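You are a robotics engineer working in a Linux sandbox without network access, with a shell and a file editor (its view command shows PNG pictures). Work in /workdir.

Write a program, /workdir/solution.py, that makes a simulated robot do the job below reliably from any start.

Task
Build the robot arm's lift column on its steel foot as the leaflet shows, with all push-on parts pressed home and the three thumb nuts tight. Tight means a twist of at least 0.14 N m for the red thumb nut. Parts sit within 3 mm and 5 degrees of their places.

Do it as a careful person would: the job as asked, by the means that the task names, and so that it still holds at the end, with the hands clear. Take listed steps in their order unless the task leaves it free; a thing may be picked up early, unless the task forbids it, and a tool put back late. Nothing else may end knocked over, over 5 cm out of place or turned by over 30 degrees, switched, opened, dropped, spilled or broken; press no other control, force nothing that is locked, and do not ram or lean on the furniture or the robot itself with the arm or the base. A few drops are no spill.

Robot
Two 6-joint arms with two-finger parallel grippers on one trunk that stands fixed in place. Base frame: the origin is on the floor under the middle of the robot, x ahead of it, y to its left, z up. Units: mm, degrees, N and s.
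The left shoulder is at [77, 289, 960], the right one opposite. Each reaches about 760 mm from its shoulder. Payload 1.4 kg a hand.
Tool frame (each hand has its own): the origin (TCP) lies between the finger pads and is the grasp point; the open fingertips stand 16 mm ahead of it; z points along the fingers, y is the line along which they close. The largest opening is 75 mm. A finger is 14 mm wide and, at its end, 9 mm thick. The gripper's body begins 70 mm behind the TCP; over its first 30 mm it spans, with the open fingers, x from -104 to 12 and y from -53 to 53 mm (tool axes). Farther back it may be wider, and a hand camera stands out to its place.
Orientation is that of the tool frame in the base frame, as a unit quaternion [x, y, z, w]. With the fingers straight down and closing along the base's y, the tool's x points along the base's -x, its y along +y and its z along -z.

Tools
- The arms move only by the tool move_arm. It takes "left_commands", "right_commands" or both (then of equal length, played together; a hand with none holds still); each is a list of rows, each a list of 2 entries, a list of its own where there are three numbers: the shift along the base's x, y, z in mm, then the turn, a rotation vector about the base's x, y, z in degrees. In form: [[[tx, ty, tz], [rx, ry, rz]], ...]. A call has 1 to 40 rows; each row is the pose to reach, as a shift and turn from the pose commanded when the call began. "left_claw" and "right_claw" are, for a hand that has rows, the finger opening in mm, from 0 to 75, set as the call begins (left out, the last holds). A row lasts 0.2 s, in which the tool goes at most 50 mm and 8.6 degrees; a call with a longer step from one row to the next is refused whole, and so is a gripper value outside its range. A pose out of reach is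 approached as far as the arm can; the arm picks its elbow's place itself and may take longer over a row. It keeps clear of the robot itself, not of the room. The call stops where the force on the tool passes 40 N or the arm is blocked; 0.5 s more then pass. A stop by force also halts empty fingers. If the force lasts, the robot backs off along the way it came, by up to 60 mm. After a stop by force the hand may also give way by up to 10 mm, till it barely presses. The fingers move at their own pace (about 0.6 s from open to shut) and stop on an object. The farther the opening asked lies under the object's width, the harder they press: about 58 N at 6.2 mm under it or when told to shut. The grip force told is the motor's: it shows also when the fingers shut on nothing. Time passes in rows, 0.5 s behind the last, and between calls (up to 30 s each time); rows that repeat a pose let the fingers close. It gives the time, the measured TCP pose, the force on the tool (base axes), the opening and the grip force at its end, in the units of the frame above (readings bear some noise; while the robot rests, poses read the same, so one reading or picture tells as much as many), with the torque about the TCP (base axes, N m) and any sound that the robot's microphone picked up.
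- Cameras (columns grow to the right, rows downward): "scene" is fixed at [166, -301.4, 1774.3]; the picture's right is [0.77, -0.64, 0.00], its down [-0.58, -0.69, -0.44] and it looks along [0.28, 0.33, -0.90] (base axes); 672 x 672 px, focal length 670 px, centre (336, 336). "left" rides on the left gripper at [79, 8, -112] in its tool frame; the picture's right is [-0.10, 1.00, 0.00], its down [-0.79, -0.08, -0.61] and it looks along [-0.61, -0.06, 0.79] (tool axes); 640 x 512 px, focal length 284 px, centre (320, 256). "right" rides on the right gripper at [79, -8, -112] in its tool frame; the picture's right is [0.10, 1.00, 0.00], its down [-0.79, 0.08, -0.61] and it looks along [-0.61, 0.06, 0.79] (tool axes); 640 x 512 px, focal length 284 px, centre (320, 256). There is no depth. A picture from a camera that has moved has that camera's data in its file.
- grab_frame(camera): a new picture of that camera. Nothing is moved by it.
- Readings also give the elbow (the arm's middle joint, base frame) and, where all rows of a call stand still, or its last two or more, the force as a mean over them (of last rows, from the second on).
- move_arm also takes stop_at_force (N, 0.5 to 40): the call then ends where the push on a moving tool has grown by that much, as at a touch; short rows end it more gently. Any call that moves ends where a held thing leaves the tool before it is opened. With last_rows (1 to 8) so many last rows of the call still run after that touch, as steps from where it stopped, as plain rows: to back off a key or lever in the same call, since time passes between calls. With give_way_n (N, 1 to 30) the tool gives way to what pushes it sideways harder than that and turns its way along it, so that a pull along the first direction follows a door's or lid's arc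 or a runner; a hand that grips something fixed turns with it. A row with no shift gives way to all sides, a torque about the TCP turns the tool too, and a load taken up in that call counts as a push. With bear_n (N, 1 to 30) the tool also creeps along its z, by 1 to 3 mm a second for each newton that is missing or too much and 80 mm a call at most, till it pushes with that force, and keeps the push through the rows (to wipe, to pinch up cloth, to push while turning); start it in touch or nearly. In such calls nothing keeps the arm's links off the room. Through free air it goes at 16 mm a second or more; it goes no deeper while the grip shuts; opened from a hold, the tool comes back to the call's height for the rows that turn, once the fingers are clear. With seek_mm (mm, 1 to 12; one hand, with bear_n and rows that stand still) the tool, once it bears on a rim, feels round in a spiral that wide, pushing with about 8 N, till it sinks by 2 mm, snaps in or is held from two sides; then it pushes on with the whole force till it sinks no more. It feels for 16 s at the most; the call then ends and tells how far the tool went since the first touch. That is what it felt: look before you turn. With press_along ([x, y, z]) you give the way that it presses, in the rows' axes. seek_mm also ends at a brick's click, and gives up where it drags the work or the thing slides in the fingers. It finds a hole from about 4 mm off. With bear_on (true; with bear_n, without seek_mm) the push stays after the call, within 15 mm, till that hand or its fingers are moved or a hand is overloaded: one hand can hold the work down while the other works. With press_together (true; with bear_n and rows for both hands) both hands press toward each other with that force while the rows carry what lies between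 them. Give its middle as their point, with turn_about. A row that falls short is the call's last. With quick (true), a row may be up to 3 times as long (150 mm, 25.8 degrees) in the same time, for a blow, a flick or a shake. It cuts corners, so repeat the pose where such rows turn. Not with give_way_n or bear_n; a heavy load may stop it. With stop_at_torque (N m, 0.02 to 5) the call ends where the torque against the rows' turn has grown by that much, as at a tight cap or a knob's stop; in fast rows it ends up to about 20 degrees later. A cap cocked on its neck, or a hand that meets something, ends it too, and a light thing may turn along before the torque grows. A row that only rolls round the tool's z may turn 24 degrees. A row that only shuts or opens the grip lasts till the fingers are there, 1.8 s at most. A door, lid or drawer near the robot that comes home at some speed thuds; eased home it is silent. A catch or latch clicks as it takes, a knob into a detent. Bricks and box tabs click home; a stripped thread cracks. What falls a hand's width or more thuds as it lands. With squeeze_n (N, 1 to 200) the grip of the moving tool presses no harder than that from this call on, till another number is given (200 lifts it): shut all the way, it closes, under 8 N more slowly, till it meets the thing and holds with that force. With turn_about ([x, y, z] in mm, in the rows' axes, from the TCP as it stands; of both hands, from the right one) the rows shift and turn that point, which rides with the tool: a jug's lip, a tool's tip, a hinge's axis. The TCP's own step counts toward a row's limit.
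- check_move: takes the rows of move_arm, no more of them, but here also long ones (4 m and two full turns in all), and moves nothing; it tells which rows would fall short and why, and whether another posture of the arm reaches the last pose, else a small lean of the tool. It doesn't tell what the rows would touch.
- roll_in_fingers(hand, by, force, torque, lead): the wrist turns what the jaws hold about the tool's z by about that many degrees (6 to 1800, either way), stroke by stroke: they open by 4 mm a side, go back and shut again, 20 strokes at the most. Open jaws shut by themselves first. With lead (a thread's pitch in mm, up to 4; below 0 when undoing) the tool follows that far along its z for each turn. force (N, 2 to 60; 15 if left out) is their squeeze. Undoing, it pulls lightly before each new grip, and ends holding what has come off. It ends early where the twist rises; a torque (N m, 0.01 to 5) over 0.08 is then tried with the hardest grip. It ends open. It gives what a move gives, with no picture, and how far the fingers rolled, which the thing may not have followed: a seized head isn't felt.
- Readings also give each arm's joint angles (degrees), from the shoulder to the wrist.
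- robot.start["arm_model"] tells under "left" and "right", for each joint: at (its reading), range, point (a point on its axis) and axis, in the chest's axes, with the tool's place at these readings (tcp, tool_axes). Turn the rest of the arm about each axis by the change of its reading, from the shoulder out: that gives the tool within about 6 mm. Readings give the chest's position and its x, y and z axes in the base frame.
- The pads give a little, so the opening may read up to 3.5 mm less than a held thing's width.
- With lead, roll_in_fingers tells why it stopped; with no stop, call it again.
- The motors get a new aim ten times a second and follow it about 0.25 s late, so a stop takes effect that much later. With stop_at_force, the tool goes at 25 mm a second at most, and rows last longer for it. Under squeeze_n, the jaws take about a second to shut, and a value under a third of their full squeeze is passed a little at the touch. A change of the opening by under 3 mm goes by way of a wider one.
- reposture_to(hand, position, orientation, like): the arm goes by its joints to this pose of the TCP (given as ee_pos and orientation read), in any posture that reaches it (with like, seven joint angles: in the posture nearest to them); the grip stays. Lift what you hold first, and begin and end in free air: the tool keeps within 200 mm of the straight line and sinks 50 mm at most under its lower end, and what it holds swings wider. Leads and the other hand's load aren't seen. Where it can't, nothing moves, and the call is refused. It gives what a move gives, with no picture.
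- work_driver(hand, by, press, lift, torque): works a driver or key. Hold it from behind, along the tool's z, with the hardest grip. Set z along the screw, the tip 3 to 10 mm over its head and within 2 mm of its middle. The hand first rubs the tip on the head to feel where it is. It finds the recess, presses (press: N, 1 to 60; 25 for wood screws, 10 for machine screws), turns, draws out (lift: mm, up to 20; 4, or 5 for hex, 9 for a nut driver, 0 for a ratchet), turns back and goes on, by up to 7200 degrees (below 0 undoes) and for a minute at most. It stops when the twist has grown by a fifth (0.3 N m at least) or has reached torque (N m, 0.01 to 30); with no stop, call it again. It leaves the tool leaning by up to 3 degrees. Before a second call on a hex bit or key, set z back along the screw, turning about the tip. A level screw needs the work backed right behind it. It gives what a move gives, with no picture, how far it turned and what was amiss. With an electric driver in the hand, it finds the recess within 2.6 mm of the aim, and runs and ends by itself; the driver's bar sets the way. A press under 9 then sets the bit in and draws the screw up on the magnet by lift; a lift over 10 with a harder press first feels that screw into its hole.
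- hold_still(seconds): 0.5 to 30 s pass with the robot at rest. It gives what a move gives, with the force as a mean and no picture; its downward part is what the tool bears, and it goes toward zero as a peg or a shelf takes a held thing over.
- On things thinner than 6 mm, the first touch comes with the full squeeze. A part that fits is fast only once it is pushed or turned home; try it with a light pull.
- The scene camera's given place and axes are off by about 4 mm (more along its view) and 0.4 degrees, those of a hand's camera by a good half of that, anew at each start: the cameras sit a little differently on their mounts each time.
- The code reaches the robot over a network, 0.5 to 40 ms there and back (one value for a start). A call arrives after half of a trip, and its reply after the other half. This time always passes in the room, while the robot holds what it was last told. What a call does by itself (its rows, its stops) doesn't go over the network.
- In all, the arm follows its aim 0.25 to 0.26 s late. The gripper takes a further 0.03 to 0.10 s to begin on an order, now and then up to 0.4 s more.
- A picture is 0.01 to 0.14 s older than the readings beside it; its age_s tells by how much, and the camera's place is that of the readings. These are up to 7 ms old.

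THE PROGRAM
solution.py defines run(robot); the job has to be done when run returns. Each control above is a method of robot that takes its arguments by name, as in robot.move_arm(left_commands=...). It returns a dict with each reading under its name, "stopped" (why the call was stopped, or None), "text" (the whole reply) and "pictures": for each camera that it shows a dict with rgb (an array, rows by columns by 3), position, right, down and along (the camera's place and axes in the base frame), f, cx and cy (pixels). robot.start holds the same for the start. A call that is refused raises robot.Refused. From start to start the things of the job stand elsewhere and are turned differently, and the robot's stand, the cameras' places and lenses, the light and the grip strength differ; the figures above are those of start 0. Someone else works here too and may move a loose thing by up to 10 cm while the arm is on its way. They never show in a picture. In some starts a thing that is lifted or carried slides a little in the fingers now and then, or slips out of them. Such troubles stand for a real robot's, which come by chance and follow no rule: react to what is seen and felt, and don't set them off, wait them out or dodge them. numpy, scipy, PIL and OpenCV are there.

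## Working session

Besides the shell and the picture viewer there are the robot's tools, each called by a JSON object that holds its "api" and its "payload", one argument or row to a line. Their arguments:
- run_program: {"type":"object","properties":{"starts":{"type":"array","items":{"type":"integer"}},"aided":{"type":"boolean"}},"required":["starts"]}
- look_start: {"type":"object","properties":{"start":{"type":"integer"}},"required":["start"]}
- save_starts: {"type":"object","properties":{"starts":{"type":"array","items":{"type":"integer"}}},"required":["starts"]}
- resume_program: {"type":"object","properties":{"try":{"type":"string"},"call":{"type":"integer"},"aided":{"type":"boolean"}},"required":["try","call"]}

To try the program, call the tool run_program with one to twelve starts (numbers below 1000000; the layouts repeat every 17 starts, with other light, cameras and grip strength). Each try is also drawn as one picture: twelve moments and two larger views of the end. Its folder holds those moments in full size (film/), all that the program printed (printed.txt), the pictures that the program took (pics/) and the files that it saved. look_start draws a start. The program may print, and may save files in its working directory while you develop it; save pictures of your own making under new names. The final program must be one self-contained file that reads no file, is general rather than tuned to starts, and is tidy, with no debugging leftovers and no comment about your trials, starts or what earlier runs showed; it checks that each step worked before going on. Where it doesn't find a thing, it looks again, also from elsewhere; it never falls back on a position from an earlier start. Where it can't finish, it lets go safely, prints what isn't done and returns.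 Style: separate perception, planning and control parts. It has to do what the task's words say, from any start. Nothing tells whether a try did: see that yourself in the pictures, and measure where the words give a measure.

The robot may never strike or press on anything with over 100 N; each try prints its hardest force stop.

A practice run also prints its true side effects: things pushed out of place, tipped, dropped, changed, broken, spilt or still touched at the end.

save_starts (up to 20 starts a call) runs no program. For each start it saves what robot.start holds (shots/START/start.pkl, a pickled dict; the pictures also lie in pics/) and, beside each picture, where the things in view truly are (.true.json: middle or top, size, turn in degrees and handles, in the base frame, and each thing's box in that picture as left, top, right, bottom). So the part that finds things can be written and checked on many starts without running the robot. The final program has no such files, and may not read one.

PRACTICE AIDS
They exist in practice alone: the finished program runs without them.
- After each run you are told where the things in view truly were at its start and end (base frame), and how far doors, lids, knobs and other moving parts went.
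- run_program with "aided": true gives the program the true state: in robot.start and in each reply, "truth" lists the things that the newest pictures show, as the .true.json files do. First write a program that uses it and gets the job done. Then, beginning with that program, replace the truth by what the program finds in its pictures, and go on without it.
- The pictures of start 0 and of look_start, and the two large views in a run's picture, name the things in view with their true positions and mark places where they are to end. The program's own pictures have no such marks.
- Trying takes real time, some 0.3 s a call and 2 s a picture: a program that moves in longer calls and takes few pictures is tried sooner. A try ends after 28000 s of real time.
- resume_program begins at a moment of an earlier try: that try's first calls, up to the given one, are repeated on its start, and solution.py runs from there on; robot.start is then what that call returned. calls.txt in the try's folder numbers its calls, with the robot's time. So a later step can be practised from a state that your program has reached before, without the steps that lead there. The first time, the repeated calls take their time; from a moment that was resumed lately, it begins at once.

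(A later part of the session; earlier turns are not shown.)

{"api": "run_program", "payload": {
  "starts": [71,74,75,76,77,78,79,80,81],
  "aided": true
}}

```text
start 71: the simulator could not run this start; take another

start 74: the program ran to its end; ended at 1702 s after 624 calls; force stops 0; side effects: none; picture: runs/030_start74/film.png
truly, at the start (base frame, mm): column foot middle [405.0, 110.0, 838.0], turned -90.0 degrees; stepper motor middle [526.0, 45.0, 772.0], turned 130.0 degrees; orange carriage middle [419.0, 304.0, 751.0], turned -91.0 degrees; blue micro servo middle [412.0, -222.0, 758.0], turned 137.0 degrees; white top plate middle [567.0, 273.0, 749.0], turned -92.0 degrees; red-sealed ball bearing middle [425.0, -33.0, 746.0], turned 57.0 degrees; black bump stop middle [585.0, -91.0, 750.0], turned 135.0 degrees; flanged rod bearing middle [727.0, -213.0, 760.0], turned -154.0 degrees; black bump stop middle [351.0, -51.0, 750.0], turned 5.0 degrees; flanged rod bearing middle [557.0, 140.0, 760.0], turned 21.0 degrees; black bump stop middle [355.0, -216.0, 750.0], turned -174.0 degrees; flanged rod bearing middle [481.0, -80.0, 760.0], turned -145.0 degrees; blue shaft coupler middle [511.0, -216.0, 754.0], turned 33.0 degrees; threaded spindle middle [593.0, 5.0, 815.0], turned -90.0 degrees; limit switch module middle [510.0, -169.0, 755.0], turned 142.0 degrees; yellow pinion middle [558.0, -209.0, 749.0], turned -162.0 degrees
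truly, at the end (base frame, mm): column foot middle [405.0, 110.0, 838.0], turned -90.0 degrees; stepper motor middle [396.0, 110.0, 780.0], turned -90.0 degrees; orange carriage middle [407.0, 110.0, 842.0], turned -90.0 degrees; blue micro servo middle [412.0, -222.0, 758.0], turned 137.0 degrees; white top plate middle [567.0, 273.0, 749.0], turned -92.0 degrees; red-sealed ball bearing middle [425.0, -33.0, 746.0], turned 57.0 degrees; flanged rod bearing middle [727.0, -213.0, 760.0], turned -154.0 degrees; black bump stop middle [458.0, 110.0, 825.0], turned 47.0 degrees; flanged rod bearing middle [400.0, 52.0, 853.0], turned 76.0 degrees; black bump stop middle [399.0, 52.0, 825.0], turned -131.0 degrees; flanged rod bearing middle [458.0, 110.0, 853.0], turned -79.0 degrees; threaded spindle middle [400.0, 110.0, 881.0], turned -97.0 degrees; limit switch module middle [348.0, 110.0, 811.0], turned 91.0 degrees; yellow pinion middle [558.0, -209.0, 749.0], turned -162.0 degrees; purple hand wheel middle [421.0, -86.0, 752.0], turned 103.0 degrees; red thumb nut middle [537.0, -260.0, 748.0], turned 68.0 degrees

start 75: the simulator could not run this start; take another

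start 76: the simulator could not run this start; take another

start 77: the program ran to its end; ended at 398 s after 176 calls; force stops 0; side effects: none; picture: runs/030_start77/film.png
truly, at the start (base frame, mm): column foot middle [353.0, 174.0, 838.0], turned -89.0 degrees; stepper motor middle [503.0, 236.0, 772.0], turned -97.0 degrees; orange carriage middle [287.0, 376.0, 751.0], turned -110.0 degrees; blue micro servo middle [291.0, 52.0, 758.0], turned -130.0 degrees; white top plate middle [456.0, 364.0, 749.0], turned -100.0 degrees; red-sealed ball bearing middle [482.0, 168.0, 746.0], turned -2.0 degrees; black bump stop middle [253.0, -91.0, 750.0], turned 172.0 degrees; flanged rod bearing middle [617.0, -100.0, 760.0], turned 57.0 degrees; black bump stop middle [384.0, -150.0, 750.0], turned -87.0 degrees; flanged rod bearing middle [397.0, 36.0, 760.0], turned 45.0 degrees; black bump stop middle [310.0, -107.0, 750.0], turned 37.0 degrees; flanged rod bearing middle [240.0, 172.0, 760.0], turned -175.0 degrees; blue shaft coupler middle [432.0, -55.0, 754.0], turned -87.0 degrees; threaded spindle middle [493.0, 105.0, 815.0], turned -90.0 degrees; limit switch module middle [235.0, 123.0, 755.0], turned 144.0 degrees; yellow pinion middle [520.0, -110.0, 749.0], turned 176.0 degrees
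truly, at the end (base frame, mm): column foot middle [353.0, 174.0, 838.0], turned -89.0 degrees; stepper motor middle [351.0, 182.0, 789.0], turned -88.0 degrees; orange carriage middle [287.0, 376.0, 751.0], turned -110.0 degrees; blue micro servo middle [291.0, 52.0, 758.0], turned -130.0 degrees; white top plate middle [456.0, 364.0, 749.0], turned -100.0 degrees; red-sealed ball bearing middle [482.0, 168.0, 746.0], turned -2.0 degrees; black bump stop middle [253.0, -91.0, 750.0], turned 172.0 degrees; flanged rod bearing middle [617.0, -100.0, 760.0], turned 57.0 degrees; black bump stop middle [384.0, -150.0, 750.0], turned -87.0 degrees; flanged rod bearing middle [397.0, 36.0, 760.0], turned 45.0 degrees; black bump stop middle [310.0, -107.0, 750.0], turned 37.0 degrees; flanged rod bearing middle [240.0, 172.0, 760.0], turned -175.0 degrees; blue shaft coupler middle [432.0, -55.0, 754.0], turned -87.0 degrees; threaded spindle middle [493.0, 105.0, 815.0], turned -90.0 degrees; limit switch module middle [235.0, 123.0, 755.0], turned 144.0 degrees; yellow pinion middle [520.0, -110.0, 749.0], turned 176.0 degrees

start 78: the program ran to its end; ended at 2854 s after 1030 calls; force stops 0; side effects: none; picture: runs/030_start78/film.png
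truly, at the start (base frame, mm): column foot middle [348.0, 10.0, 838.0], turned -90.0 degrees; stepper motor middle [481.0, 181.0, 772.0], turned -96.0 degrees; orange carriage middle [300.0, 227.0, 751.0], turned -79.0 degrees; blue micro servo middle [468.0, 68.0, 758.0], turned 80.0 degrees; white top plate middle [570.0, 306.0, 749.0], turned 4.0 degrees; red-sealed ball bearing middle [516.0, -95.0, 746.0], turned 104.0 degrees; black bump stop middle [422.0, 180.0, 750.0], turned -178.0 degrees; flanged rod bearing middle [429.0, -126.0, 760.0], turned 47.0 degrees; black bump stop middle [364.0, -120.0, 750.0], turned 176.0 degrees; flanged rod bearing middle [408.0, -196.0, 760.0], turned 87.0 degrees; black bump stop middle [518.0, -296.0, 750.0], turned 144.0 degrees; flanged rod bearing middle [280.0, -229.0, 760.0], turned -116.0 degrees; blue shaft coupler middle [310.0, -154.0, 754.0], turned 158.0 degrees; threaded spindle middle [493.0, -45.0, 815.0], turned -90.0 degrees; limit switch module middle [474.0, -203.0, 755.0], turned -8.0 degrees; yellow pinion middle [239.0, -73.0, 749.0], turned 36.0 degrees
truly, at the end (base frame, mm): column foot middle [348.0, 11.0, 838.0], turned -90.0 degrees; stepper motor middle [339.0, 10.0, 780.0], turned -90.0 degrees; orange carriage middle [350.0, 11.0, 842.0], turned -90.0 degrees; blue micro servo middle [291.0, 10.0, 857.0], turned 90.0 degrees; white top plate middle [372.0, 10.0, 924.0], turned -89.0 degrees; red-sealed ball bearing middle [343.0, 10.0, 931.0], turned 59.0 degrees; black bump stop middle [401.0, 11.0, 825.0], turned -136.0 degrees; flanged rod bearing middle [344.0, -47.0, 853.0], turned 31.0 degrees; flanged rod bearing middle [343.0, 69.0, 853.0], turned 55.0 degrees; black bump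 stop middle [343.0, -48.0, 825.0], turned -125.0 degrees; flanged rod bearing middle [401.0, 11.0, 853.0], turned 154.0 degrees; blue shaft coupler middle [343.0, 10.0, 810.0], turned -62.0 degrees; threaded spindle middle [343.0, 10.0, 881.0], turned -83.0 degrees; yellow pinion middle [291.0, 10.0, 875.0], turned 43.0 degrees; purple hand wheel middle [343.0, 10.0, 952.0], turned 99.0 degrees; red thumb nut middle [401.0, 11.0, 933.0], turned -92.0 degrees

start 79: the program ran to its end; ended at 2831 s after 1002 calls; force stops 0; side effects: none; picture: runs/030_start79/film.png
truly, at the start (base frame, mm): column foot middle [348.0, 39.0, 838.0], turned 12.0 degrees; stepper motor middle [498.0, 67.0, 772.0], turned -71.0 degrees; orange carriage middle [277.0, 264.0, 751.0], turned 52.0 degrees; blue micro servo middle [663.0, -196.0, 758.0], turned 74.0 degrees; white top plate middle [474.0, 252.0, 749.0], turned -95.0 degrees; red-sealed ball bearing middle [317.0, -156.0, 746.0], turned -158.0 degrees; black bump stop middle [402.0, -260.0, 750.0], turned 167.0 degrees; flanged rod bearing middle [215.0, 97.0, 760.0], turned -171.0 degrees; black bump stop middle [232.0, -119.0, 750.0], turned 149.0 degrees; flanged rod bearing middle [485.0, -80.0, 760.0], turned 123.0 degrees; black bump stop middle [528.0, -140.0, 750.0], turned 85.0 degrees; flanged rod bearing middle [320.0, -216.0, 760.0], turned -57.0 degrees; blue shaft coupler middle [467.0, -169.0, 754.0], turned -40.0 degrees; threaded spindle middle [493.0, 5.0, 815.0], turned -90.0 degrees; limit switch module middle [247.0, -195.0, 755.0], turned -41.0 degrees; yellow pinion middle [579.0, -148.0, 749.0], turned -172.0 degrees
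truly, at the end (base frame, mm): column foot middle [348.0, 39.0, 838.0], turned 12.0 degrees; stepper motor middle [349.0, 31.0, 780.0], turned 12.0 degrees; orange carriage middle [347.0, 41.0, 842.0], turned 12.0 degrees; blue micro servo middle [360.0, -16.0, 857.0], turned -168.0 degrees; white top plate middle [344.0, 62.0, 924.0], turned 12.0 degrees; red-sealed ball bearing middle [349.0, 34.0, 931.0], turned -132.0 degrees; flanged rod bearing middle [292.0, 22.0, 853.0], turned 97.0 degrees; flanged rod bearing middle [406.0, 47.0, 853.0], turned 113.0 degrees; flanged rod bearing middle [337.0, 91.0, 853.0], turned -22.0 degrees; threaded spindle middle [349.0, 34.0, 881.0], turned -78.0 degrees; yellow pinion middle [360.0, -16.0, 875.0], turned -103.0 degrees; purple hand wheel middle [349.0, 34.0, 952.0], turned 31.0 degrees; red thumb nut middle [337.0, 91.0, 933.0], turned -90.0 degrees; red thumb nut middle [292.0, 22.0, 933.0], turned 28.0 degrees; red thumb nut middle [406.0, 46.0, 933.0], turned 101.0 degrees; wrist middle [408.0, -500.0, 997.0], turned to 0.0 degrees (shut 0.0, open 50.0)
truly, parts that move: wrist turns from 0 (shut) to 50 (open) degrees: 0 at the start, 0 to 0 on the way, 0 at the end

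start 80: the program ran to its end; ended at 2080 s after 730 calls; force stops 0; side effects: none; picture: runs/030_start80/film.png
truly, at the start (base frame, mm): column foot middle [366.0, 93.0, 838.0], turned 91.0 degrees; stepper motor middle [542.0, 110.0, 772.0], turned -82.0 degrees; orange carriage middle [382.0, 289.0, 751.0], turned -91.0 degrees; blue micro servo middle [353.0, -68.0, 758.0], turned -2.0 degrees; white top plate middle [526.0, 286.0, 749.0], turned -91.0 degrees; red-sealed ball bearing middle [304.0, -83.0, 746.0], turned -63.0 degrees; black bump stop middle [353.0, -123.0, 750.0], turned -78.0 degrees; flanged rod bearing middle [399.0, -57.0, 760.0], turned 164.0 degrees; black bump stop middle [275.0, -170.0, 750.0], turned -13.0 degrees; flanged rod bearing middle [537.0, -178.0, 760.0], turned -163.0 degrees; black bump stop middle [550.0, -256.0, 750.0], turned 20.0 degrees; flanged rod bearing middle [370.0, -209.0, 760.0], turned -159.0 degrees; blue shaft coupler middle [479.0, -226.0, 754.0], turned -123.0 degrees; threaded spindle middle [543.0, 5.0, 815.0], turned -90.0 degrees; limit switch module middle [475.0, 15.0, 755.0], turned 157.0 degrees; yellow pinion middle [420.0, -250.0, 749.0], turned 107.0 degrees
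truly, at the end (base frame, mm): column foot middle [367.0, 95.0, 838.0], turned 90.0 degrees; stepper motor middle [376.0, 95.0, 780.0], turned 90.0 degrees; orange carriage middle [365.0, 95.0, 842.0], turned 90.0 degrees; white top plate middle [344.0, 95.0, 924.0], turned 90.0 degrees; red-sealed ball bearing middle [372.0, 95.0, 931.0], turned -32.0 degrees; black bump stop middle [314.0, 95.0, 825.0], turned 121.0 degrees; flanged rod bearing middle [314.0, 95.0, 853.0], turned -180.0 degrees; black bump stop middle [372.0, 153.0, 825.0], turned -30.0 degrees; flanged rod bearing middle [372.0, 37.0, 853.0], turned -87.0 degrees; flanged rod bearing middle [372.0, 153.0, 853.0], turned -133.0 degrees; blue shaft coupler middle [372.0, 95.0, 810.0], turned -56.0 degrees; threaded spindle middle [372.0, 95.0, 881.0], turned -72.0 degrees; limit switch module middle [424.0, 95.0, 811.0], turned -90.0 degrees; purple hand wheel middle [372.0, 95.0, 952.0], turned 164.0 degrees; red thumb nut middle [372.0, 153.0, 933.0], turned -36.0 degrees; red thumb nut middle [314.0, 95.0, 933.0], turned -170.0 degrees

start 81: the program ran to its end; ended at 1429 s after 500 calls; force stops 1, the hardest at 100 N; side effects: lift leaflet is still touched; picture: runs/030_start81/film.png
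truly, at the start (base frame, mm): column foot middle [350.0, 166.0, 838.0], turned -86.0 degrees; stepper motor middle [480.0, 252.0, 772.0], turned 60.0 degrees; orange carriage middle [269.0, 384.0, 751.0], turned -126.0 degrees; blue micro servo middle [234.0, 107.0, 758.0], turned -85.0 degrees; white top plate middle [470.0, 375.0, 749.0], turned -89.0 degrees; red-sealed ball bearing middle [503.0, 52.0, 746.0], turned -8.0 degrees; black bump stop middle [220.0, 34.0, 750.0], turned -117.0 degrees; flanged rod bearing middle [232.0, 197.0, 760.0], turned 82.0 degrees; black bump stop middle [319.0, 25.0, 750.0], turned 65.0 degrees; flanged rod bearing middle [373.0, -93.0, 760.0], turned 7.0 degrees; black bump stop middle [356.0, -38.0, 750.0], turned 0.0 degrees; flanged rod bearing middle [439.0, 27.0, 760.0], turned 158.0 degrees; blue shaft coupler middle [512.0, -44.0, 754.0], turned -78.0 degrees; threaded spindle middle [493.0, 105.0, 815.0], turned -90.0 degrees; limit switch module middle [412.0, -141.0, 755.0], turned 23.0 degrees; yellow pinion middle [508.0, -168.0, 748.0], turned 50.0 degrees
truly, at the end (base frame, mm): column foot middle [350.0, 166.0, 838.0], turned -86.0 degrees; stepper motor middle [342.0, 165.0, 780.0], turned -87.0 degrees; orange carriage middle [353.0, 166.0, 842.0], turned -87.0 degrees; blue micro servo middle [294.0, 162.0, 857.0], turned 94.0 degrees; white top plate middle [470.0, 375.0, 749.0], turned -89.0 degrees; red-sealed ball bearing middle [503.0, 52.0, 746.0], turned -8.0 degrees; black bump stop middle [404.0, 169.0, 825.0], turned 12.0 degrees; flanged rod bearing middle [342.0, 224.0, 853.0], turned 101.0 degrees; flanged rod bearing middle [350.0, 108.0, 853.0], turned 4.0 degrees; black bump stop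 middle [342.0, 224.0, 825.0], turned 82.0 degrees; flanged rod bearing middle [404.0, 170.0, 853.0], turned -1.0 degrees; threaded spindle middle [346.0, 166.0, 881.0], turned -93.0 degrees; limit switch module middle [294.0, 163.0, 811.0], turned 93.0 degrees; yellow pinion middle [524.0, -164.0, 751.0], turned 64.0 degrees; purple hand wheel middle [383.0, 15.0, 752.0], turned 147.0 degrees; red thumb nut middle [285.0, -32.0, 748.0], turned 39.0 degrees
```

```bash
cd /workdir/dev; python ov.py 030
```

```text
## 71 (L3) |0 t143 R |1 R <it isn't where it was> R <it isn't where it was> R <it isn't where it was> 
## 74 (L6) missed: [('stepper motor', [517.0, 41.0]), ('stepper motor', [512.0, 2.0])] |0 t286 R h-0.6/0.47 |1 * |2 * |3 * |4 |5 h-4.6/0.82 |6 |7 |8 |9 |10 <it isn't where it was> 
    ERR Failure('it is out of reach') run:2401>fit_part:2254 t 1701.2
    
## 75 (L7) |0 t182 R |1 
## 76 (L8) |0 t85 R |1 * |2 * |3 * |4 
## 77 (L9) |0 t80 R <it slipped out of the fingers> 
    ERR Failure("it can't be found") run:2401>fit_part:2251>stock:2235 t 397.6
    
## 78 (L10) |0 t84 R <it isn't where it was> <there is no free way> |1 h3.0/0.47TRUE([-7.0 1.0],[5.0 33.0],0,5) h0.2/0.53TRUE([-3.0 0.0],[1.0 35.0],0,27) |2 * |3 * |4 |5 |6 |7 |8 |9 |10 TROUBLE Trouble('the fingers have missed it') fit_part:2256>pick:2207>lose:2172 |11 R |12 * |13 |14 |15 p6 TT|16 p6 TT|17 R p6 TT|18 * |99 t2854 
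## 79 (L11) |0 t73 R |1 * |2 * |3 * |4 h-2.3/0.96 |5 |6 |7 |8 |9 |10 <it isn't where it was> <it slipped out of the fingers> CUT((right hand): the held thing l) |11 |12 * |13 <it slipped out of the fingers> |14 |15 p6 TT|16 p6 TT|17 p6 TT|18 * |99 t2831 
## 80 (L12) |0 t75 R |1 * |2 R * |3 * |4 |5 |6 |7 |8 |9 |10 |11 |12 * |13 |14 |15 p5 TT|16 p6 TT|17 p6 TT|18 * |99 t2080 
## 81 (L13) |0 t86 R |1 * |2 * |3 * |4 |5 |6 |7 |8 |9 <it isn't where it was> |10 |11 R h-1.3/0.69 |12 <it lies badly in the hand> <there is no free way> <there is no free way> <there is no free way> <there is no free way> <there is no free way> <there is no free way> <there is no free way> <there is no free way> <there is no free way> 
    ERR Failure('it failed time and again: there is no free way') run:2401>fit_part:2267 t 1429.0
    
```

```bash
cd /workdir; ls; wc -l src/*; cat dev/cfg.json; cd dev; python ov.py 030 | cut -c1-220 | head -150
```

```text
dev
pics
runs
shots
solution.py
src
start0
tmp
    17 src/00_head.py
   205 src/10_geometry.py
   135 src/20_robot.py
   157 src/30_kit.py
   198 src/40_view.py
   269 src/43_find.py
    43 src/48_bench.py
    72 src/49_sight.py
   136 src/50_terrain.py
   142 src/55_grasps.py
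    55 src/58_vantage.py
   206 src/70_arm.py
    60 src/75_hands.py
   155 src/80_survey.py
   277 src/85_insertion.py
   110 src/88_fitter.py
    21 src/90_job.py
  2258 total
{"steps":[0,19]}

## 71 (L3) |0 t143 R |1 R <it isn't where it was> R <it isn't where it was> R <it isn't where it was> 
## 74 (L6) missed: [('stepper motor', [517.0, 41.0]), ('stepper motor', [512.0, 2.0])] |0 t286 R h-0.6/0.47 |1 * |2 * |3 * |4 |5 h-4.6/0.82 |6 |7 |8 |9 |10 <it isn't where it was> 
    ERR Failure('it is out of reach') run:2401>fit_part:2254 t 1701.2
    
## 75 (L7) |0 t182 R |1 
## 76 (L8) |0 t85 R |1 * |2 * |3 * |4 
## 77 (L9) |0 t80 R <it slipped out of the fingers> 
    ERR Failure("it can't be found") run:2401>fit_part:2251>stock:2235 t 397.6
    
## 78 (L10) |0 t84 R <it isn't where it was> <there is no free way> |1 h3.0/0.47TRUE([-7.0 1.0],[5.0 33.0],0,5) h0.2/0.53TRUE([-3.0 0.0],[1.0 35.0],0,27) |2 * |3 * |4 |5 |6 |7 |8 |9 |10 TROUBLE Trouble('the fingers have 
## 79 (L11) |0 t73 R |1 * |2 * |3 * |4 h-2.3/0.96 |5 |6 |7 |8 |9 |10 <it isn't where it was> <it slipped out of the fingers> CUT((right hand): the held thing l) |11 |12 * |13 <it slipped out of the fingers> |14 |15 p6 TT
## 80 (L12) |0 t75 R |1 * |2 R * |3 * |4 |5 |6 |7 |8 |9 |10 |11 |12 * |13 |14 |15 p5 TT|16 p6 TT|17 p6 TT|18 * |99 t2080 
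## 81 (L13) |0 t86 R |1 * |2 * |3 * |4 |5 |6 |7 |8 |9 <it isn't where it was> |10 |11 R h-1.3/0.69 |12 <it lies badly in the hand> <there is no free way> <there is no free way> <there is no free way> <there is no free wa
    ERR Failure('it failed time and again: there is no free way') run:2401>fit_part:2267 t 1429.0
    
```

```bash
cd /workdir/src; wc -c *; cat 00_head.py 10_geometry.py 20_robot.py
```

```text
   681 00_head.py
  8811 10_geometry.py
  6611 20_robot.py
  8248 30_kit.py
 10589 40_view.py
 15494 43_find.py
  2146 48_bench.py
  4468 49_sight.py
  6946 50_terrain.py
  7049 55_grasps.py
  3204 58_vantage.py
  8595 70_arm.py
  3348 75_hands.py
  7992 80_survey.py
 13383 85_insertion.py
  5454 88_fitter.py
   873 90_job.py
113892 total
"""Builds the lift column on its steel foot, in the order of the leaflet.

The file has six parts: geometry, models (of the robot and of the kit), perception, planning,
control, and the job that ties them together. Units are mm, degrees and N; poses are 4 x 4
matrices in the robot's base frame unless a comment says otherwise.
"""
from collections import namedtuple
from contextlib import suppress
from dataclasses import dataclass, field
from functools import cached_property, lru_cache
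from itertools import product

import cv2
import numpy as np
from scipy.optimize import linear_sum_assignment
from scipy.spatial import ConvexHull
from scipy.spatial.transform import Rotation
# ======================================================================================
# Geometry
# ======================================================================================

def turn(vector):
    """Rotation matrix of a rotation vector in degrees."""
    return Rotation.from_rotvec(np.radians(vector)).as_matrix()


def turn_vector(R):
    return np.degrees(Rotation.from_matrix(R).as_rotvec())


def pose(place=(0, 0, 0), R=np.eye(3)):
    place, R = np.asarray(place, float), np.asarray(R, float)
    T = np.zeros(np.broadcast_shapes(place.shape[:-1], R.shape[:-2]) + (4, 4))
    T[..., :3, :3], T[..., :3, 3], T[..., 3, 3] = R, place, 1
    return T


def hinge(axis, angle, place=(0, 0, 0)):
    """Pose turned by angle (or by an array of angles) about axis 0, 1 or 2."""
    a = np.radians(angle)
    R = np.zeros(np.shape(a) + (3, 3))
    i, j = (axis + 1) % 3, (axis + 2) % 3
    R[..., axis, axis] = 1
    R[..., i, i] = R[..., j, j] = np.cos(a)
    R[..., j, i], R[..., i, j] = np.sin(a), -np.sin(a)
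    return pose(place, R)


def inv(T):
    R = np.swapaxes(T[..., :3, :3], -1, -2)
    return pose(-(R @ T[..., :3, 3:])[..., 0], R)


def apply(T, points):
    """Points (n, 3) moved by one pose or by a stack of poses."""
    return np.asarray(points) @ np.swapaxes(T[..., :3, :3], -1, -2) + T[..., None, :3, 3]


def nudge(T, step):
    """T shifted and turned along its own axes by a 6-vector."""
    step = np.asarray(step, float)
    return T @ pose(step[..., :3], turn(step[..., 3:]))


def gap(A, B):
    """The 6-vector that nudges A onto B."""
    D = inv(A) @ B
    return np.r_[D[:3, 3], turn_vector(D[:3, :3])]


def raised(T, height):
    return pose(np.multiply.outer(height, [0, 0, 1])) @ T


def yaw_of(T):
    return np.degrees(np.arctan2(T[1, 0], T[0, 0]))


def lean_of(T):
    return np.degrees(np.arccos(np.clip(T[2, 2], -1, 1)))


def upright(T, z=None):
    """T without its lean; given z, at that height."""
    return hinge(2, yaw_of(T), (*T[:2, 3], T[2, 3] if z is None else z))


def wrap(angle, period=360):
    return (angle + period / 2) % period - period / 2


def line(A, B, step=10.0, step_turn=3.0):
    """Poses on the straight way from A (left out) to B."""
    d = gap(A, B)
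    n = int(max(np.linalg.norm(d[:3]) / step, np.linalg.norm(d[3:]) / step_turn)) + 1
    return nudge(A, np.arange(1, n + 1)[:, None] / n * d)


def tool_at(place, heading, tilt):
    """Tool pose with level jaws; heading is the way it looks, tilt its lean from straight down."""
    return hinge(2, heading, place) @ hinge(1, 180 - np.asarray(tilt, float))


def box(x0, x1, y0, y1, z0, z1):
    return np.array([[x0, y0], [x1, y0], [x1, y1], [x0, y1]], float), z0, z1


def ring_points(radius, z, n=12, centre=(0, 0)):
    a = (np.arange(n) + 0.5) * 2 * np.pi / n
    return np.c_[centre[0] + radius * np.cos(a), centre[1] + radius * np.sin(a), np.full(n, z)]


def grid(*axes):
    return np.stack(np.meshgrid(*axes, indexing="ij"), -1).reshape(-1, len(axes)).astype(float)


def skin(corners, step):
    """Points about step apart all over the convex hull of the corners."""
    corners = np.asarray(corners, float)
    points = []
    for face in corners[ConvexHull(corners).simplices]:
        n = int(2 * np.linalg.norm(face - np.roll(face, 1, 0), axis=1).max() / step) + 1
        share = grid(np.arange(n + 1), np.arange(n + 1)) / n
        share = share[share.sum(1) < 1.0001]
        points.append(face[0] + share @ (face[1:] - face[0]))
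    points = np.vstack(points)
    return np.vstack([corners, points[np.unique(np.round(points / step), axis=0, return_index=True)[1]]])


class Shape:
    """A solid of upright cylinders (x, y, r, z0, z1), upright convex prisms (outline, z0, z1) and
    convex hulls, with the edges that a picture shows of it. rings (x, y, r, z) and lines (a, b)
    are further edges, such as the rims of holes."""

    def __init__(self, cylinders=(), prisms=(), hulls=(), rings=(), lines=(), step=1.5):
        self.cylinders = np.array(cylinders, float).reshape(-1, 5)
        solids = [np.array([[*p, z] for p in o for z in (z0, z1)]) for o, z0, z1 in prisms] + list(hulls)
        faces = [np.unique(ConvexHull(s).equations.round(6), axis=0) for s in solids]
        self.planes = np.tile([0, 0, 0, -1e3], (len(faces), max(map(len, faces), default=1), 1))
        for planes, face in zip(self.planes, faces):
            planes[:len(face)] = face
        self.pieces = solids + [np.vstack([ring_points(r, z, 16, (x, y)) for z in ends])
                                for x, y, r, *ends in self.cylinders]
        edges = [np.zeros((0, 9))]

        def add_line(a, b, outward):
            a, b = np.array(a, float), np.array(b, float)
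            length = np.linalg.norm(b - a)
            n = int(np.clip(length / step, 1, 24))
            share = (np.arange(n)[:, None] + 0.5) / n
            edges.append(np.c_[a + share * (b - a), np.tile([*(b - a) / length, *outward], (n, 1))])

        def add_circle(x, y, r, z, side):
            unit = ring_points(1, 0, int(np.clip(6.3 * r / step, 10, 48)))
            outward = unit * abs(side) + [0, 0, -side if side else 1]
            edges.append(np.c_[[x, y, z] + r * unit, np.cross([0, 0, 1], unit), outward])

        for outline, z0, z1 in prisms:
            along = np.roll(outline, -1, 0) - outline
            out = along[:, ::-1] * [1, -1] / np.linalg.norm(along, axis=1)[:, None]
            for k, corner in enumerate(outline):
                add_line([*corner, z1], [*(corner + along[k]), z1], [*out[k], -1])
                add_line([*corner, z0], [*(corner + along[k]), z0], [*out[k], 1])
                add_line([*corner, z0], [*corner, z1], [*(out[k] + out[k - 1]), 0])
        for x, y, r, z0, z1 in self.cylinders:
            add_circle(x, y, r, z1, 1)
            add_circle(x, y, r, z0, -1)
        for ring in rings:
            add_circle(*ring, 0)
        for a, b in lines:
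            add_line(a, b, (0, 0, 0))
        edges = np.vstack(edges)
        edges = edges[~self.holds(edges[:, :3] + 0.3 * edges[:, 6:])]
        self.points, self.tangents = edges[:, :3], edges[:, 3:6]
        flanks = []
        for x, y, r, z0, z1 in self.cylinders:
            n = int(np.clip((z1 - z0) / step, 1, 20))
            flanks += [(x, y, r, z0 + (k + 0.5) / n * (z1 - z0), side) for k in range(n) for side in (-1, 1)]
        self.flanks = np.array(flanks).reshape(-1, 5)

    @cached_property
    def surface(self):
        return np.vstack([skin(piece, 6.0) for piece in self.pieces])

    @cached_property
    def ball(self):
        """The middle and the radius of a ball round it."""
        corners = np.vstack(self.pieces)
        middle = (corners.min(0) + corners.max(0)) / 2
        return middle, np.linalg.norm(corners - middle, axis=1).max() + 2

    def holds(self, points):
        c, z = self.cylinders, points[:, 2:]
        radial = np.linalg.norm(points[:, None, :2] - c[:, :2], axis=2)
        in_cylinder = (radial < c[:, 2] - 0.05) & (z > c[:, 3] + 0.05) & (z < c[:, 4] - 0.05)
        depth = np.einsum("mkj,nj->nmk", self.planes[..., :3], points) + self.planes[..., 3]
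        return in_cylinder.any(1) | (depth < -0.05).all(2).any(1)

    def edges(self, eye):
        """Edge points and their tangents, with the flanks of the cylinders as seen from eye."""
        centre, r, z, side = self.flanks[:, :2], *self.flanks[:, 2:].T
        d = eye[:2] - centre
        a = np.arctan2(d[:, 1], d[:, 0]) + side * np.arccos(r / np.maximum(np.hypot(*d.T), r))
        flank = np.c_[centre + r[:, None] * np.c_[np.cos(a), np.sin(a)], z]
        return np.vstack([self.points, flank]), np.vstack([self.tangents, np.tile([0, 0, 1.0], (len(z), 1))])

    def hides(self, eye, points, grow=-0.12):
        """Which points the solid, grown by so much, hides from eye."""
        rays, c = points - eye, self.cylinders
        with np.errstate(divide="ignore", invalid="ignore"):
            offset = eye[:2] - c[:, :2]
            a, b = (rays[:, :2] ** 2).sum(1)[:, None], rays[:, :2] @ offset.T
            root = np.sqrt(b * b - a * ((offset ** 2).sum(1) - (c[:, 2] + grow) ** 2))
            low, high = (c[:, 3] - grow - eye[2]) / rays[:, 2:], (c[:, 4] + grow - eye[2]) / rays[:, 2:]
            enter = np.maximum((-b - root) / a, np.minimum(low, high)).clip(0)
            leave = np.minimum((-b + root) / a, np.maximum(low, high)).clip(None, 1)
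            hidden = (enter < leave).any(1)
            slope = np.einsum("mkj,nj->nmk", self.planes[..., :3], rays) + 1e-12
            cross = (grow - self.planes[..., 3] - self.planes[..., :3] @ eye) / slope
            enter = np.where(slope < 0, cross, 0).max(2).clip(0)
            leave = np.where(slope > 0, cross, 1).min(2).clip(None, 1)
        return hidden | (enter < leave).any(1)
# ======================================================================================
# Models: the robot
# ======================================================================================

SIDES = {"left": 1, "right": -1}
JOINT_RANGE = np.array([[-120, 120], [-60, 118], [2, 175], [-88, 88], [-75, 75], [-118, 118]], float)
UPPER_ARM, FOREARM, WRIST = 264.0, (245.0, 60.0), 74.0
FLANGE = np.array([-44, 0, -166.3])
LONGEST_STRETCH = 513.0
OPEN = 75.0
JOINT_GIVE = np.array([0, 0.03, 0.02, 0.62, 0.85, 0])
JOINT_SOFTNESS = np.array([0.2, 0.16, 0.22, 3.4, 3.2, 4.5])
BASE_PLAY = 0.12
TABLE, PLATFORM_EDGE, PLATFORM_TOP = 742.0, 152, 880
PLATFORM = Shape([(65, y, 62, 0, 1010) for y in (-300, 300)], [box(-100, PLATFORM_EDGE, -452, 452, 0, PLATFORM_TOP)])
PLATFORM_ZONE = Shape(PLATFORM.cylinders, [box(-100, PLATFORM_EDGE + 8, -452, 452, 0, PLATFORM_TOP + 8)])


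def shadow_edge(eye):
    """The x up to which the platform hides the table from eye."""
    x, z = eye[..., 0], eye[..., 2]
    return np.maximum(x + (PLATFORM_EDGE - x) * (z - TABLE) / np.maximum(z - PLATFORM_TOP, 1), PLATFORM_EDGE)


def shoulder(side):
    return np.array([60, 300 * side, 959.9])


def link_poses(side, q):
    """Poses of forearm, wrist and tool for joint angles q (..., 6)."""
    q = np.moveaxis(np.asarray(q, float), -1, 0)
    forearm = hinge(2, q[0], shoulder(side)) @ hinge(1, q[1], (20, 0, 0)) @ hinge(1, q[2] - 90, (0, 0, UPPER_ARM))
    wrist = forearm @ hinge(1, q[3] - 90, (FOREARM[0], 0, FOREARM[1]))
    return forearm, wrist, wrist @ hinge(0, q[4], (0, 0, -WRIST)) @ hinge(2, q[5]) @ hinge(1, 180, FLANGE)


def forward(side, q):
    return link_poses(side, q)[2]


def inverse(side, T):
    """Joint angles for tool poses T, and the slack left to the nearest limit (below 0: no reach)."""
    centre = T[..., :3, 3] + T[..., :3, :3] @ FLANGE - shoulder(side)
    azimuth = np.degrees(np.arctan2(centre[..., 1], centre[..., 0]))
    R = (hinge(2, -azimuth) @ T)[..., :3, :3]
    pitch = np.degrees(np.arctan2(R[..., 0, 2], -R[..., 2, 2]))
    R = hinge(1, pitch)[..., :3, :3] @ R
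    yaw = np.degrees(np.arcsin(np.clip(R[..., 1, 2], -1, 1)))
    roll = np.degrees(np.arctan2(-R[..., 0, 1], -R[..., 0, 0]))
    out = np.hypot(centre[..., 0], centre[..., 1]) - WRIST * np.sin(np.radians(pitch)) - 20
    up = centre[..., 2] + WRIST * np.cos(np.radians(pitch))
    stretch, lower = np.hypot(out, up), np.hypot(*FOREARM)

    def corner(a, b, c):
        return np.degrees(np.arccos(np.clip((a * a + b * b - c * c) / (2 * a * b), -1, 1)))

    lift = np.degrees(np.arctan2(out, up)) - corner(UPPER_ARM, stretch, lower)
    elbow = 180 - corner(UPPER_ARM, lower, stretch) + np.degrees(np.arctan2(FOREARM[1], FOREARM[0]))
    q = np.stack([azimuth, lift, elbow, 180 - pitch - lift - elbow, yaw, roll], -1)
    slack = np.minimum(q - JOINT_RANGE[:, 0], JOINT_RANGE[:, 1] - q).min(-1)
    return q, np.minimum(slack, LONGEST_STRETCH - stretch)


def overdrive(side, q, force):
    """How far each joint's aim has to lie beyond q for the tool to push with this force."""
    places = forward(side, q + np.eye(7, 6) * 0.01)[:, :3, 3]
    return (places[:6] - places[6]) @ force / 1000 / np.radians(0.01) * JOINT_SOFTNESS


def sag(side, q):
    """How far the links' own weight bends each joint beyond its motor, in degrees."""
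    forearm, wrist, tool = link_poses(side, np.asarray(q)[..., None, :] + np.eye(7, 6) * 0.01)
    masses = ((0.8, tool, (-32, 0, -105)), (0.45, wrist, (25, 0, -55)), (1.8, forearm, (78, 0, 28)))
    energy = sum(9.81e-3 * mass * (link[..., 2, :] @ [*centre, 1]) for mass, link, centre in masses)
    return (energy[..., 6:] - energy[..., :6]) / np.radians(0.01) * JOINT_GIVE


# A finger is a blade: rows of (z, x of its back edge, x of its front edge, thickness), tool frame.
BLADE = [(16, -6.4, 5.6, 3.0), (-7, -25, 6, 6.7), (-11, -29, 6, 7.4), (-25, -45, 6.3, 12.7),
         (-38, -75, 6.6, 18), (-45, -104, 7, 22), (-56, -104, 12, 22)]
PALM = grid((-104, 12), (-42, 42), (-90, -56))
PALM_CLEARANCE = np.array([(x, side * y, z) for x, y in ((10, 30), (-22, 52), (-68, 52), (-103, 33))
                           for side in (-1, 1) for z in (-100, -56)])


def finger_hulls(opening, pieces=tuple(zip(BLADE, BLADE[1:])), least=0):
    return [np.array([(x, side * (opening / 2 + y), z) for z, back, front, thick in rows
                      for x in (back, front) for y in (0, max(thick, least))])
            for side in (-1, 1) for rows in pieces]


def drum(axis, radius, start, end, centre=(0, 0, 0)):
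    ends = np.vstack([ring_points(radius, start), ring_points(radius, end)])
    return np.roll(ends, axis + 1, axis=1) + centre


def camera_hulls(side):
    bar = np.vstack([grid([x], y + np.array([-4, 4]), (-124, -116)) for x, y in ((0, 0), (80, 8 * side))])
    return [bar, grid((72, 100), 8 * side + np.array([-14, 14]), (-138, -110))]


@lru_cache(128)
def hand_shape(opening, side=0):
    """The hand with the outline of its fingers as edges; given a side, with its camera too."""
    lines = []
    for sign in (-1, 1):
        back = [(4.5, 0.1, 16), (-6.4, 0.2, 16), (-25.3, 0.6, -7), (-45, 2.6, -25)]
        front = [(5.6, 3, 15), (6, 7.4, -11.3), (6.4, 14.7, -29.8), (7, 22.3, -49.6)]
        for chain in [back, front] + [[(5.6, 0.7, 16), (5.6, 1.3, 16)]] * 3:
            chain = [(x, sign * (opening / 2 + y), z) for x, y, z in chain]
            lines += zip(chain, chain[1:])
    return Shape(hulls=finger_hulls(opening) + [PALM, HAND_MOTOR] + camera_hulls(side) * abs(side), lines=lines)


@lru_cache(128)
def hand_points(side, opening):
    """Points all over the space that the hand and its camera take up, tool frame."""
    hulls = finger_hulls(opening, [BLADE], 8) + [PALM_CLEARANCE, HAND_MOTOR] + camera_hulls(side)
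    return np.vstack([skin(hull, 5.0) for hull in hulls])


HAND_MOTOR = drum(2, 31, -170, -90, (-44, 0, 0))
WRIST_POINTS = np.vstack([skin(drum(0, 33, -35, 88, (0, 0, -WRIST)), 11), skin(drum(1, 35, -42, 42), 11),
                          skin(grid((0, 88), (-33, 33), (-WRIST, 0)), 11)])
FOREARM_POINTS = skin(drum(0, 38, 0, FOREARM[0], (0, 0, FOREARM[1])), 12)


def arm_points(side, q, hand):
    """Points all over an arm at postures q, given those of its hand."""
    forearm, wrist, tool = link_poses(side, q)
    return np.concatenate([apply(tool, hand), apply(wrist, WRIST_POINTS), apply(forearm, FOREARM_POINTS)], -2)


# An arm's errors: six joint offsets, a nudge of its base and a nudge of its camera.
ARM_ERROR_SPREAD = np.array([1, 0.7, 0.7, 2, 2, 2] + [8, 4, 2.5, 0.4, 0.7, 0.01] + [0.5, 0.5, 1, 0.15, 0.15, 0.15])
```

```bash
cd /workdir/src; cat 70_arm.py 75_hands.py
```

```text
# ======================================================================================
# Control: the arms
# ======================================================================================

class Trouble(Exception):
    """A step didn't go as planned; it may be tried again."""


class Slipped(Trouble):
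    """The held part has left the hand, above this place."""

    def __init__(self, place):
        super().__init__("it slipped out of the fingers")
        self.place = place


class Failure(Exception):
    """A step can't be done."""


@dataclass
class Load:
    """What a hand holds: the thing as it lay, the grip, and the thing's pose in the tool frame,
    as it was gripped and as it was last seen."""
    thing: Thing
    grip: Grip
    gripped: np.ndarray
    place: np.ndarray


class Arm:
    """One arm. The robot reads and takes poses as its motors have them; this class converts
    between those and true poses by the calibrated errors."""

    def __init__(self, robot, name):
        self.robot, self.name, self.side = robot, name, SIDES[name]
        self.errors = np.zeros(len(ARM_ERROR_SPREAD))
        self.reply = robot.start
        self.aim = self.read_pose
        self.play = 0
        self.load = None
        self.sounds = ""
        picture = robot.start["pictures"][name]
        self.read_mounts = [inv(self.read_pose) @ camera_pose(picture)]
        self.seen_mount = fit_mount(picture, self.read_mounts[0], round(self.opening))[0]

    def reading(self, what):
        return np.array(self.reply[f"{self.name}_{what}"])

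    @property
    def read_pose(self):
        return pose(self.reading("ee_pos"), Rotation.from_quat(self.reading("orientation")).as_matrix())

    @property
    def opening(self):
        return float(self.reading("grip_width"))

    @property
    def pose(self):
        return self.true_pose(inverse(self.side, self.read_pose)[0], self.play, self.errors)

    @property
    def posture(self):
        return inverse(self.side, self.pose)[0]

    @property
    def cargo(self):
        """Points all over what the hand holds, tool frame."""
        return None if self.load is None else apply(self.load.place, self.load.thing.kind.shape.surface)

    def mount(self, errors=None):
        return nudge(self.seen_mount, (self.errors if errors is None else errors)[..., 12:])

    def base_error(self, errors):
        base = pose(shoulder(self.side))
        return nudge(base, errors[..., 6:12]) @ inv(base)

    def true_pose(self, motors, play, errors):
        links = motors + errors[..., :6] + sag(self.side, motors) - [BASE_PLAY * play, 0, 0, 0, 0, 0]
        return self.base_error(errors) @ forward(self.side, links)

    def motors_for(self, T):
        links, slack = inverse(self.side, inv(self.base_error(self.errors)) @ T)
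        motors = links - self.errors[:6] - sag(self.side, links)
        return motors, np.minimum(slack + 5, inverse(self.side, forward(self.side, motors))[1])

    def solve(self, T):
        """The postures for true poses, as the planner sees them, and the slack left at each."""
        q, slack = inverse(self.side, T)
        return q, np.minimum(slack + 1.5, self.motors_for(T)[1])

    def take(self, reply):
        """Notes the reply to a call. Tells why the call was cut short, if it was."""
        self.reply = reply
        self.listen(reply)
        cut = reply["stopped"] or next((str(value) for key, value in reply.items() if "out of reach" in key), None)
        if cut:
            self.aim = self.read_pose
        if self.load and ("left the tool" in str(cut) or not self.grips(self.load.grip.width, 6)):
            place, self.load = (self.pose @ self.load.place)[:3, 3], None
            raise Slipped(place)
        return cut

    def listen(self, reply):
        self.sounds += str(reply.get("heard") or "")

    @property
    def clicked(self):
        return "snap" in self.sounds or "click" in self.sounds

    def grips(self, width, within=3.5):
        """Whether the shut jaws have something of about this width between them."""
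        return abs(self.opening + 1 - width) < within and self.opening > 1.5

    def send(self, aims, claw=None, **options):
        """Runs through poses as the motors have them."""
        if claw is not None:
            options[f"{self.name}_claw"] = float(np.clip(claw, 0, OPEN))
        while len(aims):
            turns = turn_vector(aims[:40, :3, :3] @ self.aim[:3, :3].T)
            n = max(1, np.argmax(np.r_[np.linalg.norm(turns, axis=1), 180] > 165))
            rows = np.stack([aims[:n, :3, 3] - self.aim[:3, 3], turns[:n]], 1)
            try:
                reply = self.robot.move_arm(**{f"{self.name}_commands": rows.round(3).tolist()}, **options)
            except self.robot.Refused as refusal:
                raise Trouble(f"a move was refused: {refusal}") from refusal
            self.aim, aims = aims[n - 1], aims[n:]
            cut = self.take(reply)
            if cut:
                return cut
        return None

    def run(self, poses, pace=35.0, **options):
        """Follows true poses at up to pace mm a row, easing in and out."""
        motors = self.motors_for(poses)[0]
        held = inverse(self.side, self.read_pose)[0][0] - BASE_PLAY * self.play
        for row in motors:
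            if abs(row[0] - held) > 0.1:
                self.play, held = np.sign(row[0] - held), row[0]
            row[0] += BASE_PLAY * self.play
        return self.drive(motors, pace, **options)

    def drive(self, motors, pace, **options):
        """Follows angles of the motors."""
        motors = np.vstack([inverse(self.side, self.aim)[0], motors.clip(*JOINT_RANGE.T)])
        poses = forward(self.side, motors)
        shifts = np.linalg.norm(np.diff(poses[:, :3, 3], axis=0), axis=1)
        turns = np.linalg.norm(turn_vector(poses[1:, :3, :3] @ np.swapaxes(poses[:-1, :3, :3], 1, 2)), axis=1)
        rows = np.r_[0, np.cumsum(np.maximum(shifts, 5 * turns) / pace + 1e-6)]
        n = int(rows[-1]) + 1
        marks = (np.arange(1, n + 1) if n < 3 else np.r_[np.arange(0.5, n), n]) / n * rows[-1]
        return self.send(forward(self.side, np.stack([np.interp(marks, rows, q) for q in motors.T], 1)), **options)

    def trim(self):
        """In free air, moves the noted aim toward the reading, so that the next move makes up for the sag."""
        lag = gap(self.aim, self.read_pose)
        self.aim = nudge(self.aim, lag * np.interp(np.linalg.norm(lag[:3]), (1, 4), (0.5, 1)))

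    def slide(self, T, pace=12.0, **options):
        """Goes straight through free air to the true pose T."""
        cut = self.run(line(self.pose, T), pace, **options)
        self.trim()
        return cut

    def settle(self, T, within=1.0):
        """Goes to T, and makes up for what the soft joints fell short of it."""
        for _ in range(3):
            self.slide(T, 6)
            error = gap(self.pose, T)
            if np.linalg.norm(error[:3]) < within and np.linalg.norm(error[3:]) < 0.7:
                break

    def bear(self, T, force, **options):
        """From a touch at T, pushes straight down with so many newtons."""
        motors = self.motors_for(T)[0] + [BASE_PLAY * self.play, 0, 0, 0, 0, 0]
        return self.drive(motors + overdrive(self.side, motors, (0, 0, -force)), 8, **options)

    def take_hold(self, load):
        """Shuts the jaws; tells whether the load is between them."""
        self.send(self.aim[None], 0, squeeze_n=200)
        tell(self, "shut")  #dev
        self.load = load if self.grips(load.grip.width) else None
        return self.load is not None

    def let_go(self, opening):
        self.load = None
        self.send(self.aim[None], opening)
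        self.trim()

    def look(self):
        reply = self.robot.grab_frame(camera=self.name)
        self.listen(reply)
        picture = reply["pictures"][self.name]
        view = View(picture, camera_pose(picture))
        view.arm, view.opening, view.play, view.read_camera = self, round(self.opening), self.play, view.camera
        if len(self.read_mounts) < 8:
            self.read_mounts.append(inv(self.read_pose) @ view.camera)
        return self.place_view(view)

    def place_view(self, view):
        """Sets a view's pose by the present calibration."""
        first = self.read_mounts[0]
        read_mount = nudge(first, np.mean([gap(first, other) for other in self.read_mounts], 0))
        view.joints = inverse(self.side, view.read_camera @ inv(read_mount))[0]
        view.set_tool(self.true_pose(view.joints, view.play, self.errors))
        return view
class Hands:
    """Both arms at the bench: moves that keep clear of what is on it, and of each other."""

    def __init__(self, arms, bench):
        self.arms, self.bench = arms, bench

    def partner(self, arm):
        return self.arms[arm is self.arms[0]]

    def terrain(self, arm, sweep=()):
        """What an arm has to keep clear of, with its partner as it stands and at the tool poses of sweep."""
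        other = self.partner(arm)
        hand = hand_points(other.side, round(other.opening))[::3]
        hand = hand if other.load is None else np.vstack([hand, other.cargo])
        postures = inverse(other.side, np.array([other.pose, *sweep]))[0]
        return self.bench.terrain(points=arm_points(other.side, postures, hand).reshape(-1, 3))

    def route(self, arm, T, opening):
        """The postures out of where the hand is, through free air, and in to T, each with a pace; or None."""
        terrain, widest = self.terrain(arm), max(arm.opening, opening)
        out = way_out(terrain, arm, arm.pose, arm.opening, widest, arm.cargo)
        back = way_out(terrain, arm, T, opening, widest, arm.cargo)[::-1]
        between = find_path(terrain, arm, out[-1], back[0], widest, arm.cargo)
        return None if between is None else [(out, 18), (between, 30 if arm.load else 38), (back, 16)]

    def travel(self, arm, T, opening=None, first=True):
        """Takes the tool to T, and sets the opening on the way. If need be, the partner makes way."""
        opening = None if opening is None or abs(opening - arm.opening) < 1 else opening
        legs = self.route(arm, T, opening or arm.opening)
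        if legs is None and first:
            self.park(self.partner(arm), first=False)
            legs = self.route(arm, T, opening or arm.opening)
        if legs is None:
            raise Trouble("there is no free way")
        for part, claw in [(legs, None)] if opening is None else [(legs[:1], None), (legs[1:2], opening), (legs[2:], None)]:
            postures = np.vstack([leg for leg, _ in part])
            if len(postures) > 1 or claw is not None:
                pace = np.concatenate([np.full(len(leg), pace) for leg, pace in part])
                cut = arm.run(forward(arm.side, postures), pace, claw=claw)
                arm.trim()
                if cut: tell(arm, "CUT")  #dev
                if cut and np.linalg.norm(gap(arm.pose, forward(arm.side, postures[-1]))[:3]) > 15:
                    raise Trouble(f"the {arm.name} arm was stopped: {cut}")

    def park(self, arm, first=True):
        T = tool_at((270, 470 * arm.side, 1020), 39 * arm.side, 10)
        if np.linalg.norm(arm.pose[:3, 3] - T[:3, 3]) > 30:
            self.travel(arm, T, None if arm.load else OPEN, first)

    def observe(self, arm, kind, part, sweep=()):
        """Brings the other arm to where it best sees a part, clear of the sweep; returns that arm, or None."""
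        other = self.partner(arm)
        blockers = self.bench.blockers() + [(hand_shape(round(arm.opening), arm.side), arm.pose, 1.0)]
        T = vantage(self.terrain(other, sweep), other, kind, part, blockers, (arm.pose @ arm.mount())[:3, 3])
        with suppress(Trouble):
            if T is not None:
                self.travel(other, T, OPEN, first=False)
                return other
        self.park(other, first=False)
        return None
```

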